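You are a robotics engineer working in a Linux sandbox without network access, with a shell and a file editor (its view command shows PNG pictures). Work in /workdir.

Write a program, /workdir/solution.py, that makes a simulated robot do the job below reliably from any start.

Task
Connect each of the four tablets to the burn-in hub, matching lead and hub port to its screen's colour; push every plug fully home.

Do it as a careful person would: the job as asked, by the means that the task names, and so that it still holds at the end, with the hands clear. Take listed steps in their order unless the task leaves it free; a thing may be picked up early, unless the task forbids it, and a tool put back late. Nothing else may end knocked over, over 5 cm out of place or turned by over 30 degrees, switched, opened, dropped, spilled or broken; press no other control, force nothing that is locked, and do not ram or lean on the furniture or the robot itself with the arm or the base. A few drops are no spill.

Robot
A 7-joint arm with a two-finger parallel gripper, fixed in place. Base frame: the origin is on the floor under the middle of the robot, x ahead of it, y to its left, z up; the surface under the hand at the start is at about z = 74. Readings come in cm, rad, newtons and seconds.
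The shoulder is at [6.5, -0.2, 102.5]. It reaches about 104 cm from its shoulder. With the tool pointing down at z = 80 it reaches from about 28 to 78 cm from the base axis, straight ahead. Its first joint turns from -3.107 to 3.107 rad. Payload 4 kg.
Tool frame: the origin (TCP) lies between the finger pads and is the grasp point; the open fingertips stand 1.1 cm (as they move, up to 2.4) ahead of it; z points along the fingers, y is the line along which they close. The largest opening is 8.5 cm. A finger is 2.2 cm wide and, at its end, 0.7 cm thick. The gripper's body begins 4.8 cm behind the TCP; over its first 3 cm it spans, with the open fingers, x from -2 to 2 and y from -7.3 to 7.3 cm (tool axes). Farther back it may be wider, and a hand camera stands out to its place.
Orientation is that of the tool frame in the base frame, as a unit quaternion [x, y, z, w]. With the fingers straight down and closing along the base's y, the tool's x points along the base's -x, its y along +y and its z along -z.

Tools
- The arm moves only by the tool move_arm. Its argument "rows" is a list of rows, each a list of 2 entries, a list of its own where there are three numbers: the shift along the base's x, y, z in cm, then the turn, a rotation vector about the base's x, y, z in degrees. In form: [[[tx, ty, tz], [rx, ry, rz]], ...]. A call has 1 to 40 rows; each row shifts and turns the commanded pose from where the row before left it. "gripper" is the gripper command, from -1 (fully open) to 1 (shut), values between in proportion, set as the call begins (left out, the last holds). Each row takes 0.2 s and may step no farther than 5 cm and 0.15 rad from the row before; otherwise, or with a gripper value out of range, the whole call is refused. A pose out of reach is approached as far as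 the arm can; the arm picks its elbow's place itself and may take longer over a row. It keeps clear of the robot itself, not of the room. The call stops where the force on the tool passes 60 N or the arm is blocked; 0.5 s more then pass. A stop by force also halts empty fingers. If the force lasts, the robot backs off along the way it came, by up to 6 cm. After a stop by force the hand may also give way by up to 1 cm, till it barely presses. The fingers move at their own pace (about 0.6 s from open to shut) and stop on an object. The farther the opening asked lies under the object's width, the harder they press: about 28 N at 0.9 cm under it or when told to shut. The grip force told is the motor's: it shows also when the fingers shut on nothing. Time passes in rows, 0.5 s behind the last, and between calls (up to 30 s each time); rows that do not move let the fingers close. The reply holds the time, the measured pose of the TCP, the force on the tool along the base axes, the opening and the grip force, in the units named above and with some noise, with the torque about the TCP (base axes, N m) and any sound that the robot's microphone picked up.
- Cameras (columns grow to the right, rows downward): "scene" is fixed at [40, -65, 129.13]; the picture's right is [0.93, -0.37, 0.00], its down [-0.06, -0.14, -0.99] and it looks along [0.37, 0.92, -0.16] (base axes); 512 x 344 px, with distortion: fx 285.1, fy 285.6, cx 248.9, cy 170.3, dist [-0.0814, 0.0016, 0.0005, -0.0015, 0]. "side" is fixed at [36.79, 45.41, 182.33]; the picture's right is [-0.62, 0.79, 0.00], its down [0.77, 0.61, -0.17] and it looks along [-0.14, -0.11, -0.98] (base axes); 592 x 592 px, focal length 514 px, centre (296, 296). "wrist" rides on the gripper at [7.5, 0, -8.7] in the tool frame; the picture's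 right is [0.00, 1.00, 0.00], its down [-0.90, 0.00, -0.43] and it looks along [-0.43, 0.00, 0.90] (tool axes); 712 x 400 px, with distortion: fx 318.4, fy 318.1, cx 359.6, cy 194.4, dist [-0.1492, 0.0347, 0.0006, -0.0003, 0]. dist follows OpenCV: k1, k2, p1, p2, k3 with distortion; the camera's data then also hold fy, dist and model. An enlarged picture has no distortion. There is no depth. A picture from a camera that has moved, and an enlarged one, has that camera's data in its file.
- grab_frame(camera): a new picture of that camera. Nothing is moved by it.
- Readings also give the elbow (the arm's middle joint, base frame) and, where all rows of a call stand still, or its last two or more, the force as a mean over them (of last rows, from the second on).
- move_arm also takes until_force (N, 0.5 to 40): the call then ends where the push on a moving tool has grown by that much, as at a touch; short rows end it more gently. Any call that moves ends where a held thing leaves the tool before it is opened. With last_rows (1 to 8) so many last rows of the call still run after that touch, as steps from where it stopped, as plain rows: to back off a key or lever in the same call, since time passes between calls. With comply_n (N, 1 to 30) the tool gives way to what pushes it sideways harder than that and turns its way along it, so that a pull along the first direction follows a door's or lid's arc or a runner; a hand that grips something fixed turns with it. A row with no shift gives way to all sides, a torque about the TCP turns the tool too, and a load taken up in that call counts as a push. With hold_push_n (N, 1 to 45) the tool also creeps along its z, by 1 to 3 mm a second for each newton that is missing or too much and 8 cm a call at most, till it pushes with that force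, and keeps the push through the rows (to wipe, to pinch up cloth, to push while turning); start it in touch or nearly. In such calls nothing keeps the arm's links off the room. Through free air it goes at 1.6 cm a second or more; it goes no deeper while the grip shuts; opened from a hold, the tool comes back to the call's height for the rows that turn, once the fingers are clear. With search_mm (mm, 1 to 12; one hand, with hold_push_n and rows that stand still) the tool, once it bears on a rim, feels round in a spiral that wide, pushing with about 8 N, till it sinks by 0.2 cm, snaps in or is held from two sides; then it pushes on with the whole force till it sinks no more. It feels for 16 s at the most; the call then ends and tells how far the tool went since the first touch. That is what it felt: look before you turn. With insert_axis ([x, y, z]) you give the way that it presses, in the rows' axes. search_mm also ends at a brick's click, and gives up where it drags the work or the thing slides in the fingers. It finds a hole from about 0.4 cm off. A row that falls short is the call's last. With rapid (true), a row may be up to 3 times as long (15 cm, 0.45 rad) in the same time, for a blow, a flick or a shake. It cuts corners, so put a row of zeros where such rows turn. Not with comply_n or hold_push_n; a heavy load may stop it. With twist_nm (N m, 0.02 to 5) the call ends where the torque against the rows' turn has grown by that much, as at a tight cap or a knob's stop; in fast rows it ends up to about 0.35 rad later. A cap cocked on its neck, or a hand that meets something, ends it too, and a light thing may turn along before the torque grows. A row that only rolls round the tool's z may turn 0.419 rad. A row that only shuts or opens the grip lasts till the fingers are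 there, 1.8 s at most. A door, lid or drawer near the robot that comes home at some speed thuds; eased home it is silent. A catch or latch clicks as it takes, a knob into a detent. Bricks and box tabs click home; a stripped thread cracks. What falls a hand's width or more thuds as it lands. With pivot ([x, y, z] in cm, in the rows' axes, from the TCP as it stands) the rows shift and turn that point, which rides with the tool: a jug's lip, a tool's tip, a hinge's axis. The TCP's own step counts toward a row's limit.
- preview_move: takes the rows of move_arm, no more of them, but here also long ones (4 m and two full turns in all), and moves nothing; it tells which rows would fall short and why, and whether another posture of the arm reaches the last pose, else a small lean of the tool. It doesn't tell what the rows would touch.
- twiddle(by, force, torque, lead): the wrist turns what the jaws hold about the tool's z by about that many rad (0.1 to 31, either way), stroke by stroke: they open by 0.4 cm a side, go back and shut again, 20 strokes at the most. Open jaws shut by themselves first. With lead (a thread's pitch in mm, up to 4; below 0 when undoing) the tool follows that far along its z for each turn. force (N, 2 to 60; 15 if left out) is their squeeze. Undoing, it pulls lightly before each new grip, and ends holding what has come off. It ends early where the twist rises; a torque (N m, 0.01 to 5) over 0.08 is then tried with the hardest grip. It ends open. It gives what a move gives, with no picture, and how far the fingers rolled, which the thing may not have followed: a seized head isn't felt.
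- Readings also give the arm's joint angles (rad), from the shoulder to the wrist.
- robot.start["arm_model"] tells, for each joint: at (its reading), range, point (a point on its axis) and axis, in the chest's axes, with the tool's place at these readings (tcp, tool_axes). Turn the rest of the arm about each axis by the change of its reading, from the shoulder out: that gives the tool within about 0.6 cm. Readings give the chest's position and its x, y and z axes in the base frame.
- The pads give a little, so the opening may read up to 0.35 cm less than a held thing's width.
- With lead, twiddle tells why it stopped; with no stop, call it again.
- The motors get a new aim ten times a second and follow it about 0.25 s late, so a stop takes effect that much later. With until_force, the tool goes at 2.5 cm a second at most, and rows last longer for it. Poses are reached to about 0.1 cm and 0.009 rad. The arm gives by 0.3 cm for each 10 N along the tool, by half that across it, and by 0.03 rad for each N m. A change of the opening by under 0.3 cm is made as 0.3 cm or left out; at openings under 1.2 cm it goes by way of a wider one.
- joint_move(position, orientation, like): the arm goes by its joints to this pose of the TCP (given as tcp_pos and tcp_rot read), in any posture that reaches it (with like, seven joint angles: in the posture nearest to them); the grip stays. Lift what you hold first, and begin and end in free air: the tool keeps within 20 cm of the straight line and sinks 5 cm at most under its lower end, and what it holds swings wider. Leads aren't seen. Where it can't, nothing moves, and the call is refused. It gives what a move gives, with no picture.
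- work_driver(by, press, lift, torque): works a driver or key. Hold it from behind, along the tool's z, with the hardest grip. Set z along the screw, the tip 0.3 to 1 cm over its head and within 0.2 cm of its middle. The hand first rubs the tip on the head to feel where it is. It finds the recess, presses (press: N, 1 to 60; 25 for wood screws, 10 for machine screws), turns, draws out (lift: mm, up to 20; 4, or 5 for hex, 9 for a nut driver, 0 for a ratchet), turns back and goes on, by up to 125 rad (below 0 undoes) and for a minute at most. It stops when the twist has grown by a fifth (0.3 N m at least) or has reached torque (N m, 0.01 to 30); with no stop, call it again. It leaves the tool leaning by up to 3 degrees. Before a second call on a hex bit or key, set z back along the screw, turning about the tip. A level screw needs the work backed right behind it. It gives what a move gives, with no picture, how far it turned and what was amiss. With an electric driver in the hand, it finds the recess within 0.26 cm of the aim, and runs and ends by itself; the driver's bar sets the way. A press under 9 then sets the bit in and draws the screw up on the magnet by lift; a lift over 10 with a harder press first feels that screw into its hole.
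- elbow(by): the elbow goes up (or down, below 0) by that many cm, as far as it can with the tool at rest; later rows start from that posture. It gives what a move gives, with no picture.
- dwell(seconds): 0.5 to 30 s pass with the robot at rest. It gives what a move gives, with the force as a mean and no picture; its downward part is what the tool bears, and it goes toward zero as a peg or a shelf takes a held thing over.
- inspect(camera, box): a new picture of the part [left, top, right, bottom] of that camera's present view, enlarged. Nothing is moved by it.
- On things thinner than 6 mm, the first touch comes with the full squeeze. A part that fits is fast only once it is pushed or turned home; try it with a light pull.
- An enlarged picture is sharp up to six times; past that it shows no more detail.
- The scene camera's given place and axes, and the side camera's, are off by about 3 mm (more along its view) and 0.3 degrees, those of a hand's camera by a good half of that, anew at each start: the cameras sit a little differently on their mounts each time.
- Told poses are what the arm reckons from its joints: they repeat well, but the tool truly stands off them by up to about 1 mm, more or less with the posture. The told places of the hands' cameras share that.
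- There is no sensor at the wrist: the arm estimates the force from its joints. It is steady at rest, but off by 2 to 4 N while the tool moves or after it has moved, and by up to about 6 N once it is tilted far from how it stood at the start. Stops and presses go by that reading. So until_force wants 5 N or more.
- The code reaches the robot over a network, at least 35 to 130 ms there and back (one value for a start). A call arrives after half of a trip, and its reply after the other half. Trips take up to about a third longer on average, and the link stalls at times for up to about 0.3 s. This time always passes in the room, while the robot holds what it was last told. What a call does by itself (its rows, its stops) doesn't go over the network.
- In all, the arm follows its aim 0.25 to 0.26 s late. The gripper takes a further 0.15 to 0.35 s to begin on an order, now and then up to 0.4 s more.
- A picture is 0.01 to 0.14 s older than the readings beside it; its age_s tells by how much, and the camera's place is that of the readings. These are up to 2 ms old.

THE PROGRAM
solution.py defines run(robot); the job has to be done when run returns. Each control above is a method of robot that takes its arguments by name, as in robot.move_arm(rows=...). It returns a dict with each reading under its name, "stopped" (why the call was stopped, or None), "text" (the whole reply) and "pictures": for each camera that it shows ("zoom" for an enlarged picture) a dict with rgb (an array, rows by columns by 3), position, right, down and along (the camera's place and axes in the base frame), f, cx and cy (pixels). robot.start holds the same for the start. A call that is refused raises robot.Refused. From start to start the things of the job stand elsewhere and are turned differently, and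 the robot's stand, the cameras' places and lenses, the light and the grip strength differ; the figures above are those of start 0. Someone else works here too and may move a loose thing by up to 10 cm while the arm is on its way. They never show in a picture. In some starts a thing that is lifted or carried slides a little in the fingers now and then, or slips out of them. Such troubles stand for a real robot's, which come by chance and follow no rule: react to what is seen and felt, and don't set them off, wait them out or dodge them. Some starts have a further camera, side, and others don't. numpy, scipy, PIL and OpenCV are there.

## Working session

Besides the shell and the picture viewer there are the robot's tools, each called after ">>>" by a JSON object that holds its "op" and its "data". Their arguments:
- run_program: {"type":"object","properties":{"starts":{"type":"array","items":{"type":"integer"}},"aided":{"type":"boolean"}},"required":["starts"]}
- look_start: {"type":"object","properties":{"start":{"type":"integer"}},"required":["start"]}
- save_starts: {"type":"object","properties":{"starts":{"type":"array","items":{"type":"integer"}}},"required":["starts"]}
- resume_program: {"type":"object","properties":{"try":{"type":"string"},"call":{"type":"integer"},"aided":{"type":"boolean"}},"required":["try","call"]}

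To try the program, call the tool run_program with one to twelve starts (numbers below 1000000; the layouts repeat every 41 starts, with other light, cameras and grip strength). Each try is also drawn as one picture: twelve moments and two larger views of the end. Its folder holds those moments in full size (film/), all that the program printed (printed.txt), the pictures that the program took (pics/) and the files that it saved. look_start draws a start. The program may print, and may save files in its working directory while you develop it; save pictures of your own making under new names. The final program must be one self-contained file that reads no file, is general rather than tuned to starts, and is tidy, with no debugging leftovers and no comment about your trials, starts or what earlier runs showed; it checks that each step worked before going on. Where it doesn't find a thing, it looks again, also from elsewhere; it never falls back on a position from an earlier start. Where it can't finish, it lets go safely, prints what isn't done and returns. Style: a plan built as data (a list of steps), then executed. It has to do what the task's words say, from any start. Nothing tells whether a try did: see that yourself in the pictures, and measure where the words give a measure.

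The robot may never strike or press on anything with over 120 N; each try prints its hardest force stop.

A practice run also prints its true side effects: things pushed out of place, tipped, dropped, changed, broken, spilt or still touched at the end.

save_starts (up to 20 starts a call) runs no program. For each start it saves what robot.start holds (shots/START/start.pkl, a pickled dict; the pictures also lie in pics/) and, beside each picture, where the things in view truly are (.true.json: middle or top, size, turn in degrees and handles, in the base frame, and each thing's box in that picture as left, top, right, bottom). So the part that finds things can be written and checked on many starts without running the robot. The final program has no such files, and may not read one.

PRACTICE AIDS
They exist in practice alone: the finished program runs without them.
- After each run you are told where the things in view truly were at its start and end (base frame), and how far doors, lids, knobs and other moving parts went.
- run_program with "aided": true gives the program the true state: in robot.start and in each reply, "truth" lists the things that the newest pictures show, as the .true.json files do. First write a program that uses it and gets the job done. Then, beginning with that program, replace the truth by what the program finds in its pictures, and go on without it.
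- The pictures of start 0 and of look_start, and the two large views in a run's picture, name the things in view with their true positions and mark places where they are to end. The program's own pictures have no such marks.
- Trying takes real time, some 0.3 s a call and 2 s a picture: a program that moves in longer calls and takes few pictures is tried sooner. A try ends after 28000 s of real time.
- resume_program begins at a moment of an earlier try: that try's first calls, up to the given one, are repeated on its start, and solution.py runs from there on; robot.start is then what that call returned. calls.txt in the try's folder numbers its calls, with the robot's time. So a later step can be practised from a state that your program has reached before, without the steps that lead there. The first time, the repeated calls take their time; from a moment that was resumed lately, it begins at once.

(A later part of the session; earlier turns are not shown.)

View /workdir/tmp/a.png

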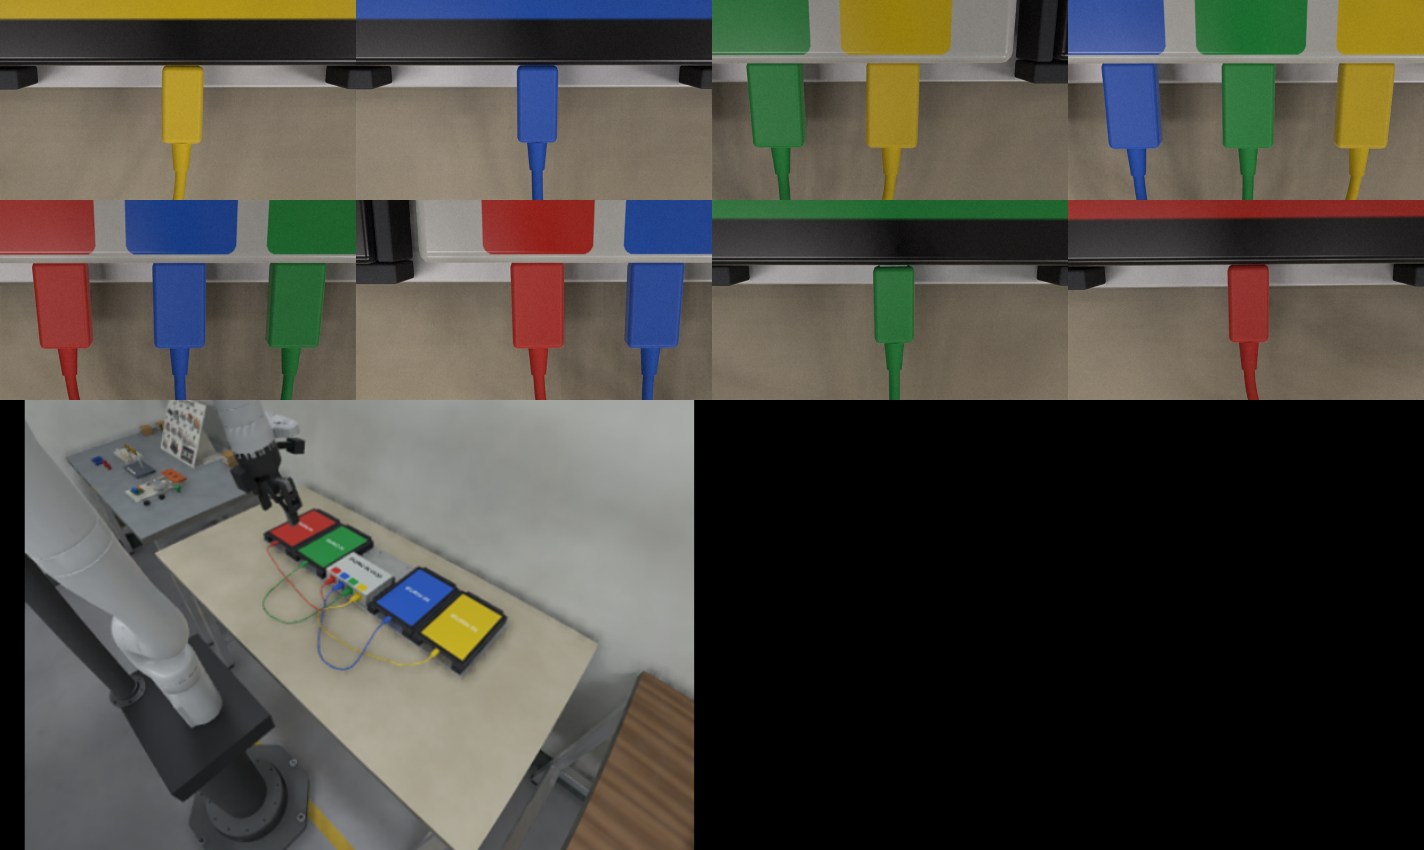

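>>> {"op": "run_program", "data": {"starts": [527,528,529,530,532,82002,82014,82011,82007,82022,82008,82033]}}

```text
start 527: the program ran to its end; ended at 471 s after 430 calls; force stops 0; side effects: none; picture: runs/043_start527/film.png
truly, at the start (base frame, cm): red lead middle [12.2, 48.0, 74.3]; wide red plug middle [28.2, 46.3, 74.5], turned -68.0 degrees; small red plug middle [21.4, 60.2, 74.4], turned -66.0 degrees; green lead middle [1.3, 56.7, 74.3]; wide green plug middle [11.9, 67.4, 74.4], turned -10.0 degrees; small green plug middle [-3.0, 72.6, 74.4], turned -13.0 degrees; blue lead middle [40.6, 17.8, 74.2]; wide blue plug middle [45.0, 33.0, 74.4], turned -46.0 degrees; small blue plug middle [55.8, 21.8, 74.4], turned -46.0 degrees; yellow lead middle [28.7, 39.3, 74.2]; wide yellow plug middle [31.8, 54.6, 74.4], turned -45.0 degrees; small yellow plug middle [43.6, 44.6, 74.4], turned -41.0 degrees
truly, at the end (base frame, cm): red lead middle [15.8, 59.9, 75.2]; wide red plug middle [33.4, 59.5, 77.1], turned -45.0 degrees; small red plug middle [13.6, 79.4, 77.1], turned -44.0 degrees; green lead middle [20.5, 54.9, 75.5]; wide green plug middle [38.5, 54.4, 77.1], turned -45.0 degrees; small green plug middle [24.9, 68.1, 77.1], turned -45.0 degrees; blue lead middle [37.0, 38.5, 75.3]; wide blue plug middle [35.9, 56.9, 77.1], turned -45.0 degrees; small blue plug middle [49.6, 43.3, 77.1], turned -45.0 degrees; yellow lead middle [41.4, 34.6, 75.2]; wide yellow plug middle [41.0, 51.9, 77.1], turned -45.0 degrees; small yellow plug middle [60.9, 32.0, 77.1], turned -46.0 degrees; burn-in hub middle [42.1, 60.5, 77.1], turned -45.0 degrees
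All eight plugs are home.

start 528: the program ran to its end; ended at 493 s after 413 calls; force stops 0; side effects: none; picture: runs/043_start528/film.png
truly, at the start (base frame, cm): red lead middle [19.7, 38.1, 74.2]; wide red plug middle [35.4, 37.5, 74.4], turned -63.0 degrees; small red plug middle [28.2, 51.3, 74.4], turned -63.0 degrees; green lead middle [-5.2, 57.7, 74.1]; wide green plug middle [10.2, 54.2, 74.4], turned -73.0 degrees; small green plug middle [5.6, 69.1, 74.4], turned -73.0 degrees; blue lead middle [37.5, 22.6, 74.2]; wide blue plug middle [42.3, 37.6, 74.4], turned -47.0 degrees; small blue plug middle [52.9, 26.1, 74.4], turned -47.0 degrees; yellow lead middle [39.4, 27.9, 74.4]; wide yellow plug middle [40.1, 44.7, 74.4], turned -39.0 degrees; small yellow plug middle [52.1, 34.8, 74.4], turned -39.0 degrees; burn-in hub middle [45.6, 56.9, 77.1], turned -45.0 degrees; blue screen tablet middle [62.1, 48.7, 77.1], turned -45.0 degrees
truly, at the end (base frame, cm): red lead middle [18.5, 57.0, 75.2]; wide red plug middle [36.9, 56.0, 77.1], turned -45.0 degrees; small red plug middle [17.1, 75.8, 77.1], turned -45.0 degrees; green lead middle [25.9, 48.1, 75.4]; wide green plug middle [42.0, 50.9, 77.1], turned -45.0 degrees; small green plug middle [28.4, 64.5, 77.1], turned -45.0 degrees; blue lead middle [40.8, 34.9, 75.3]; wide blue plug middle [39.5, 53.4, 77.1], turned -44.0 degrees; small blue plug middle [53.2, 39.8, 77.1], turned -45.0 degrees; yellow lead middle [45.2, 30.5, 75.4]; wide yellow plug middle [44.6, 48.3, 77.1], turned -45.0 degrees; small yellow plug middle [64.5, 28.5, 77.1], turned -46.0 degrees; burn-in hub middle [45.6, 57.0, 77.1], turned -45.0 degrees
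All eight plugs are home.

start 529: the program ran to its end; ended at 474 s after 416 calls; force stops 0; side effects: none; picture: runs/043_start529/film.png
truly, at the start (base frame, cm): red lead middle [35.0, 12.6, 74.4]; wide red plug middle [50.7, 10.1, 74.4], turned -66.0 degrees; small red plug middle [44.2, 24.4, 74.4], turned -66.0 degrees; green lead middle [24.0, 31.9, 73.5]; wide green plug middle [33.1, 19.3, 74.5], turned -114.0 degrees; small green plug middle [39.6, 33.3, 74.4], turned -114.0 degrees; blue lead middle [30.3, -26.3, 74.2]; wide blue plug middle [39.8, -13.7, 74.4], turned -67.0 degrees; small blue plug middle [46.0, -28.0, 74.4], turned -67.0 degrees; yellow lead middle [34.0, 13.2, 74.2]; wide yellow plug middle [49.0, 17.9, 74.4], turned -102.0 degrees; small yellow plug middle [45.7, 2.7, 74.4], turned -102.0 degrees; burn-in hub middle [62.5, 8.0, 77.1], turned -90.0 degrees; green screen tablet middle [68.3, 25.5, 77.1], turned -90.0 degrees
truly, at the end (base frame, cm): red lead middle [46.1, 23.3, 75.2]; wide red plug middle [55.7, 13.3, 77.1], turned -89.0 degrees; small red plug middle [55.7, 41.5, 77.1], turned -89.0 degrees; green lead middle [42.4, 15.5, 75.4]; wide green plug middle [55.7, 6.2, 77.1], turned -91.0 degrees; small green plug middle [55.7, 25.5, 77.1], turned -90.0 degrees; blue lead middle [42.4, 0.0, 75.1]; wide blue plug middle [55.7, 9.8, 77.1], turned -90.0 degrees; small blue plug middle [55.7, -9.5, 77.1], turned -90.0 degrees; yellow lead middle [47.9, -5.8, 75.7]; wide yellow plug middle [55.7, 2.6, 77.1], turned -91.0 degrees; small yellow plug middle [55.7, -25.5, 77.1], turned -90.0 degrees; burn-in hub middle [62.5, 8.0, 77.1], turned -90.0 degrees
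All eight plugs are home.

start 530: the program ran to its end; ended at 452 s after 402 calls; force stops 0; side effects: none; picture: runs/043_start530/film.png
truly, at the start (base frame, cm): red lead middle [35.0, 17.6, 74.2]; wide red plug middle [45.8, 6.2, 74.4], turned -107.0 degrees; small red plug middle [50.3, 21.1, 74.4], turned -107.0 degrees; green lead middle [36.8, 34.2, 74.2]; wide green plug middle [51.6, 28.9, 74.4], turned -80.0 degrees; small green plug middle [48.8, 44.3, 74.4], turned -80.0 degrees; blue lead middle [37.3, -6.6, 74.2]; wide blue plug middle [52.2, -1.6, 74.4], turned -101.0 degrees; small blue plug middle [49.1, -16.9, 74.4], turned -101.0 degrees; yellow lead middle [40.9, 3.8, 74.3]; wide yellow plug middle [56.5, 6.3, 74.4], turned -111.0 degrees; small yellow plug middle [51.0, -8.3, 74.4], turned -111.0 degrees; yellow screen tablet middle [73.3, -20.5, 77.1], turned -90.0 degrees; blue screen tablet middle [73.3, -4.5, 77.1], turned -90.0 degrees
truly, at the end (base frame, cm): red lead middle [49.1, 30.1, 75.2]; wide red plug middle [60.7, 18.4, 77.1], turned -90.0 degrees; small red plug middle [60.7, 46.5, 77.1], turned -89.0 degrees; green lead middle [48.0, 24.2, 75.4]; wide green plug middle [60.7, 11.2, 77.1], turned -91.0 degrees; small green plug middle [60.7, 30.5, 77.1], turned -90.0 degrees; blue lead middle [48.1, 1.6, 75.3]; wide blue plug middle [60.7, 14.8, 77.1], turned -90.0 degrees; small blue plug middle [60.7, -4.5, 77.1], turned -90.0 degrees; yellow lead middle [48.9, -4.5, 75.2]; wide yellow plug middle [60.7, 7.6, 77.1], turned -90.0 degrees; small yellow plug middle [60.7, -20.5, 77.1], turned -90.0 degrees; burn-in hub middle [67.6, 13.0, 77.1], turned -90.0 degrees
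All eight plugs are home.

start 532: the program ran to its end; ended at 400 s after 370 calls; force stops 0; side effects: none; picture: runs/043_start532/film.png
truly, at the start (base frame, cm): red lead middle [35.6, 15.0, 74.2]; wide red plug middle [49.6, 7.9, 74.4], turned -87.0 degrees; small red plug middle [48.8, 23.4, 74.4], turned -87.0 degrees; green lead middle [34.5, 41.3, 74.2]; wide green plug middle [45.2, 29.8, 74.4], turned -107.0 degrees; small green plug middle [49.9, 44.6, 74.4], turned -107.0 degrees; blue lead middle [30.0, -22.3, 74.2]; wide blue plug middle [45.3, -22.2, 74.4], turned -121.0 degrees; small blue plug middle [38.4, -36.1, 74.4], turned -121.0 degrees; yellow lead middle [36.9, -8.8, 74.3]; wide yellow plug middle [50.8, -0.3, 74.4], turned -87.0 degrees; small yellow plug middle [50.3, -15.6, 74.4], turned -88.0 degrees; burn-in hub middle [62.5, 3.0, 77.1], turned -90.0 degrees; green screen tablet middle [68.3, 20.5, 77.1], turned -90.0 degrees
truly, at the end (base frame, cm): red lead middle [43.5, 21.4, 75.2]; wide red plug middle [55.7, 8.4, 77.1], turned -90.0 degrees; small red plug middle [55.7, 36.5, 77.1], turned -90.0 degrees; green lead middle [43.3, 14.1, 75.5]; wide green plug middle [55.7, 1.2, 77.1], turned -90.0 degrees; small green plug middle [55.7, 20.5, 77.1], turned -90.0 degrees; blue lead middle [42.4, -4.5, 75.2]; wide blue plug middle [55.7, 4.8, 77.1], turned -90.0 degrees; small blue plug middle [55.7, -14.5, 77.1], turned -90.0 degrees; yellow lead middle [43.4, -16.1, 75.2]; wide yellow plug middle [55.7, -2.4, 77.1], turned -90.0 degrees; small yellow plug middle [55.7, -30.5, 77.1], turned -90.0 degrees; burn-in hub middle [62.5, 3.0, 77.1], turned -90.0 degrees
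All eight plugs are home.

start 82002: the program ran to its end; ended at 596 s after 488 calls; force stops 0; side effects: none; picture: runs/043_start82002/film.png
truly, at the start (base frame, cm): red lead middle [34.2, 6.8, 74.2]; wide red plug middle [49.8, 4.9, 74.4], turned -68.0 degrees; small red plug middle [43.7, 19.3, 74.4], turned -67.0 degrees; green lead middle [32.9, 34.3, 74.2]; wide green plug middle [45.7, 25.1, 74.4], turned -96.0 degrees; small green plug middle [47.3, 40.6, 74.4], turned -96.0 degrees; blue lead middle [35.2, -15.8, 74.3]; wide blue plug middle [50.4, -11.5, 74.4], turned -104.0 degrees; small blue plug middle [46.7, -26.6, 74.4], turned -104.0 degrees; yellow lead middle [34.0, -3.3, 74.4]; wide yellow plug middle [49.0, 0.2, 74.5], turned -104.0 degrees; small yellow plug middle [45.2, -14.5, 74.4], turned -106.0 degrees; blue screen tablet middle [68.3, -14.5, 77.1], turned -90.0 degrees; yellow screen tablet middle [68.3, -30.5, 77.1], turned -90.0 degrees; burn-in hub middle [62.5, 3.0, 77.1], turned -90.0 degrees
truly, at the end (base frame, cm): red lead middle [43.5, 21.4, 75.2]; wide red plug middle [55.7, 8.4, 77.1], turned -90.0 degrees; small red plug middle [55.7, 36.5, 77.1], turned -89.0 degrees; green lead middle [43.4, 14.6, 75.5]; wide green plug middle [55.7, 1.2, 77.1], turned -91.0 degrees; small green plug middle [55.7, 20.5, 77.1], turned -90.0 degrees; blue lead middle [42.4, -3.7, 75.2]; wide blue plug middle [55.7, 4.8, 77.1], turned -90.0 degrees; small blue plug middle [55.7, -14.5, 77.1], turned -90.0 degrees; yellow lead middle [43.3, -16.4, 75.2]; wide yellow plug middle [55.7, -2.4, 77.1], turned -90.0 degrees; small yellow plug middle [55.7, -30.5, 77.1], turned -90.0 degrees; burn-in hub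 middle [62.6, 3.0, 77.1], turned -90.0 degrees
A try to connect the small blue plug failed: the plug could not be laid clear for a grip.
All eight plugs are home.

start 82014: the program ran to its end; ended at 441 s after 406 calls; force stops 0; side effects: none; picture: runs/043_start82014/film.png
truly, at the start (base frame, cm): red lead middle [26.0, 36.9, 74.3]; wide red plug middle [40.5, 42.9, 74.4], turned -38.0 degrees; small red plug middle [28.2, 52.5, 74.4], turned -38.0 degrees; green lead middle [3.8, 52.5, 74.2]; wide green plug middle [19.5, 53.4, 74.4], turned -57.0 degrees; small green plug middle [11.0, 66.4, 74.4], turned -57.0 degrees; blue lead middle [49.4, 16.4, 74.2]; wide blue plug middle [57.8, 29.7, 74.4], turned -62.0 degrees; small blue plug middle [65.1, 16.0, 74.4], turned -62.0 degrees; yellow lead middle [33.3, 35.0, 74.2]; wide yellow plug middle [37.2, 50.3, 74.4], turned -44.0 degrees; small yellow plug middle [48.4, 39.4, 74.4], turned -44.0 degrees
truly, at the end (base frame, cm): red lead middle [18.5, 57.0, 75.3]; wide red plug middle [36.9, 56.0, 77.1], turned -45.0 degrees; small red plug middle [17.1, 75.8, 77.1], turned -45.0 degrees; green lead middle [24.8, 49.5, 75.2]; wide green plug middle [42.1, 50.8, 77.1], turned -45.0 degrees; small green plug middle [28.4, 64.5, 77.1], turned -45.0 degrees; blue lead middle [39.6, 35.6, 75.5]; wide blue plug middle [39.5, 53.4, 77.1], turned -44.0 degrees; small blue plug middle [53.2, 39.8, 77.1], turned -45.0 degrees; yellow lead middle [45.1, 30.7, 75.2]; wide yellow plug middle [44.6, 48.3, 77.1], turned -45.0 degrees; small yellow plug middle [64.5, 28.5, 77.1], turned -46.0 degrees; burn-in hub middle [45.6, 57.0, 77.1], turned -45.0 degrees
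A try to connect the wide yellow plug failed: it slipped out of the fingers.
All eight plugs are home.

start 82011: the program ran to its end; ended at 531 s after 437 calls; force stops 0; side effects: none; picture: runs/043_start82011/film.png
truly, at the start (base frame, cm): red lead middle [22.3, 38.2, 74.3]; wide red plug middle [35.9, 44.5, 74.4], turned -35.0 degrees; small red plug middle [24.0, 54.3, 74.4], turned -34.0 degrees; green lead middle [8.3, 54.2, 74.2]; wide green plug middle [23.3, 59.1, 74.4], turned -42.0 degrees; small green plug middle [11.7, 69.5, 74.4], turned -42.0 degrees; blue lead middle [37.8, 23.6, 74.2]; wide blue plug middle [49.3, 34.4, 74.4], turned -77.0 degrees; small blue plug middle [52.9, 19.2, 74.4], turned -77.0 degrees; yellow lead middle [32.8, 26.3, 74.4]; wide yellow plug middle [40.0, 39.8, 74.4], turned -57.0 degrees; small yellow plug middle [48.8, 27.2, 74.4], turned -61.0 degrees; burn-in hub middle [49.1, 53.4, 77.1], turned -45.0 degrees
truly, at the end (base frame, cm): red lead middle [22.5, 53.3, 75.2]; wide red plug middle [40.5, 52.4, 77.1], turned -45.0 degrees; small red plug middle [20.6, 72.3, 77.1], turned -45.0 degrees; green lead middle [27.8, 47.4, 75.5]; wide green plug middle [45.6, 47.3, 77.1], turned -45.0 degrees; small green plug middle [32.0, 61.0, 77.1], turned -45.0 degrees; blue lead middle [40.1, 34.0, 75.1]; wide blue plug middle [43.0, 49.9, 77.1], turned -45.0 degrees; small blue plug middle [56.7, 36.2, 77.1], turned -45.0 degrees; yellow lead middle [49.9, 25.6, 75.3]; wide yellow plug middle [48.2, 44.7, 77.1], turned -45.0 degrees; small yellow plug middle [68.1, 24.9, 77.1], turned -45.0 degrees; burn-in hub middle [49.2, 53.4, 77.1], turned -45.0 degrees
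All eight plugs are home.

start 82007: the program ran to its end; ended at 506 s after 458 calls; force stops 0; side effects: none; picture: runs/043_start82007/film.png
truly, at the start (base frame, cm): red lead middle [27.7, 30.5, 74.3]; wide red plug middle [40.1, 40.9, 74.4], turned -24.0 degrees; small red plug middle [25.2, 45.6, 74.4], turned -19.0 degrees; green lead middle [-1.0, 68.1, 74.2]; wide green plug middle [14.7, 66.5, 74.4], turned -66.0 degrees; small green plug middle [8.4, 80.8, 74.4], turned -66.0 degrees; blue lead middle [39.8, 11.9, 74.0]; wide blue plug middle [35.5, 27.1, 74.5], turned -14.0 degrees; small blue plug middle [50.7, 23.2, 74.4], turned -15.0 degrees; yellow lead middle [29.5, 29.9, 74.2]; wide yellow plug middle [33.2, 45.1, 74.4], turned -43.0 degrees; small yellow plug middle [44.5, 34.4, 74.4], turned -42.0 degrees; burn-in hub middle [45.6, 56.9, 77.1], turned -45.0 degrees
truly, at the end (base frame, cm): red lead middle [19.2, 56.4, 75.2]; wide red plug middle [36.9, 56.0, 77.1], turned -45.0 degrees; small red plug middle [17.1, 75.8, 77.1], turned -45.0 degrees; green lead middle [24.0, 51.5, 75.4]; wide green plug middle [42.0, 50.9, 77.1], turned -46.0 degrees; small green plug middle [28.4, 64.5, 77.1], turned -45.0 degrees; blue lead middle [36.5, 37.6, 75.2]; wide blue plug middle [39.5, 53.4, 77.1], turned -45.0 degrees; small blue plug middle [53.2, 39.8, 77.1], turned -45.0 degrees; yellow lead middle [45.7, 29.7, 75.3]; wide yellow plug middle [44.6, 48.3, 77.1], turned -45.0 degrees; small yellow plug middle [64.5, 28.5, 77.1], turned -45.0 degrees; burn-in hub middle [45.6, 57.0, 77.1], turned -45.0 degrees
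All eight plugs are home.

start 82022: the program ran to its end; ended at 443 s after 389 calls; force stops 0; side effects: none; picture: runs/043_start82022/film.png
truly, at the start (base frame, cm): red lead middle [34.8, 28.7, 74.2]; wide red plug middle [50.1, 32.2, 74.4], turned -47.0 degrees; small red plug middle [39.5, 43.7, 74.4], turned -47.0 degrees; green lead middle [12.1, 54.1, 74.2]; wide green plug middle [27.8, 54.7, 74.4], turned -58.0 degrees; small green plug middle [19.6, 67.9, 74.4], turned -58.0 degrees; blue lead middle [59.2, 5.0, 74.2]; wide blue plug middle [60.1, 20.8, 74.4], turned -33.0 degrees; small blue plug middle [73.2, 12.3, 74.4], turned -33.0 degrees; yellow lead middle [39.0, 34.9, 74.5]; wide yellow plug middle [46.2, 48.4, 74.4], turned -59.0 degrees; small yellow plug middle [54.3, 35.1, 74.4], turned -59.0 degrees; burn-in hub middle [59.8, 49.9, 77.1], turned -45.0 degrees
truly, at the end (base frame, cm): red lead middle [33.2, 49.5, 75.2]; wide red plug middle [51.1, 48.9, 77.1], turned -45.0 degrees; small red plug middle [31.3, 68.8, 77.1], turned -45.0 degrees; green lead middle [38.3, 44.1, 75.5]; wide green plug middle [56.2, 43.8, 77.1], turned -45.0 degrees; small green plug middle [42.6, 57.4, 77.1], turned -45.0 degrees; blue lead middle [54.6, 27.9, 75.2]; wide blue plug middle [53.7, 46.3, 77.1], turned -45.0 degrees; small blue plug middle [67.3, 32.7, 77.1], turned -45.0 degrees; yellow lead middle [59.5, 24.5, 75.5]; wide yellow plug middle [58.8, 41.2, 77.1], turned -45.0 degrees; small yellow plug middle [78.7, 21.3, 77.1], turned -46.0 degrees; burn-in hub middle [59.8, 49.9, 77.1], turned -45.0 degrees
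All eight plugs are home.

start 82008: the program ran to its end; ended at 548 s after 448 calls; force stops 0; side effects: none; picture: runs/043_start82008/film.png
truly, at the start (base frame, cm): red lead middle [32.9, 16.8, 74.3]; wide red plug middle [49.1, 15.3, 74.4], turned -55.0 degrees; small red plug middle [40.2, 28.1, 74.4], turned -55.0 degrees; green lead middle [27.9, 39.5, 74.1]; wide green plug middle [43.4, 37.0, 74.4], turned -69.0 degrees; small green plug middle [37.9, 51.6, 74.4], turned -69.0 degrees; blue lead middle [27.5, -11.6, 74.1]; wide blue plug middle [36.9, 1.0, 74.4], turned -67.0 degrees; small blue plug middle [43.1, -13.3, 74.4], turned -67.0 degrees; yellow lead middle [29.8, 20.0, 74.2]; wide yellow plug middle [45.5, 21.0, 74.4], turned -116.0 degrees; small yellow plug middle [38.6, 7.0, 74.4], turned -116.0 degrees
truly, at the end (base frame, cm): red lead middle [44.6, 30.8, 75.3]; wide red plug middle [55.7, 18.4, 77.1], turned -89.0 degrees; small red plug middle [55.7, 46.5, 77.1], turned -90.0 degrees; green lead middle [43.0, 24.1, 75.3]; wide green plug middle [55.7, 11.2, 77.1], turned -90.0 degrees; small green plug middle [55.7, 30.5, 77.1], turned -90.0 degrees; blue lead middle [42.4, 5.2, 75.1]; wide blue plug middle [55.7, 14.8, 77.1], turned -90.0 degrees; small blue plug middle [55.7, -4.5, 77.1], turned -90.0 degrees; yellow lead middle [43.4, -6.3, 75.3]; wide yellow plug middle [55.7, 7.6, 77.1], turned -90.0 degrees; small yellow plug middle [55.7, -20.5, 77.1], turned -91.0 degrees; burn-in hub middle [62.6, 13.0, 77.1], turned -90.0 degrees
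All eight plugs are home.

start 82033: the program ran to its end; ended at 509 s after 449 calls; force stops 0; side effects: none; picture: runs/043_start82033/film.png
truly, at the start (base frame, cm): red lead middle [36.6, 5.5, 74.2]; wide red plug middle [50.8, -1.2, 74.4], turned -83.0 degrees; small red plug middle [49.6, 14.4, 74.4], turned -83.0 degrees; green lead middle [25.0, 18.4, 73.8]; wide green plug middle [37.2, 8.6, 74.5], turned -97.0 degrees; small green plug middle [39.7, 23.9, 74.4], turned -99.0 degrees; blue lead middle [29.8, -26.6, 74.2]; wide blue plug middle [41.6, -16.2, 74.4], turned -79.0 degrees; small blue plug middle [44.7, -31.5, 74.4], turned -79.0 degrees; yellow lead middle [35.5, -7.9, 74.3]; wide yellow plug middle [46.3, 3.2, 74.4], turned -77.0 degrees; small yellow plug middle [51.0, -11.7, 74.4], turned -75.0 degrees; yellow screen tablet middle [68.3, -35.5, 77.1], turned -90.0 degrees
truly, at the end (base frame, cm): red lead middle [43.4, 17.2, 75.2]; wide red plug middle [55.7, 3.4, 77.1], turned -90.0 degrees; small red plug middle [55.7, 31.5, 77.1], turned -90.0 degrees; green lead middle [42.4, 4.9, 75.3]; wide green plug middle [55.7, -3.8, 77.1], turned -90.0 degrees; small green plug middle [55.7, 15.5, 77.1], turned -90.0 degrees; blue lead middle [43.3, -13.6, 75.3]; wide blue plug middle [55.7, -0.2, 77.1], turned -90.0 degrees; small blue plug middle [55.7, -19.5, 77.1], turned -90.0 degrees; yellow lead middle [44.1, -19.1, 75.2]; wide yellow plug middle [55.7, -7.4, 77.1], turned -90.0 degrees; small yellow plug middle [55.7, -35.5, 77.1], turned -91.0 degrees; burn-in hub middle [62.5, -2.0, 77.1], turned -90.0 degrees
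All eight plugs are home.
```

```bash
cd /workdir; python3 tools/flush.py 043 | cut -c1-120; md5sum solution.py tmp/final_d.py runs/04[123]_*/solution.py | awk '{print $1}' | sort | uniq -c; grep -H "failed\|Not done" runs/04[123]_*/printed.txt | cut -c1-190; grep -l "All eight plugs are home" runs/04[123]_*/printed.txt | wc -l; grep -nE "#DEV|open\(|pickle|truth|import (os|sys)" solution.py; python3 -m py_compile solution.py && echo compiles
```

```text
start527 most proud -0.03 mm, askew 0.8 deg, least q 0.90
start528 most proud -0.01 mm, askew 0.5 deg, least q 0.89
start529 most proud -0.02 mm, askew 1.0 deg, least q 0.96
start530 most proud -0.06 mm, askew 0.6 deg, least q 0.80
start532 most proud 0.04 mm, askew 0.4 deg, least q 0.90
art82002 most proud 0.05 mm, askew 0.8 deg, least q 0.90
art82007 most proud 0.08 mm, askew 0.4 deg, least q 1.00
art82008 most proud 0.08 mm, askew 0.9 deg, least q 0.96
art82011 most proud -0.03 mm, askew 0.4 deg, least q 0.85
art82014 most proud 0.06 mm, askew 0.8 deg, least q 0.88
art82022 most proud -0.00 mm, askew 0.8 deg, least q 0.91
art82033 most proud 0.15 mm, askew 0.9 deg, least q 0.92
     38 afc30b0fb509ef92c99eac73f265ef60
runs/042_start514/printed.txt:A try to connect the wide red plug failed: the arm fell short of its aim (stopped in row 12: the force on the tool changed by as much as was asked; the commande
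runs/043_start82002/printed.txt:A try to connect the small blue plug failed: the plug could not be laid clear for a grip.
runs/043_start82014/printed.txt:A try to connect the wide yellow plug failed: it slipped out of the fingers.
36
compiles
```

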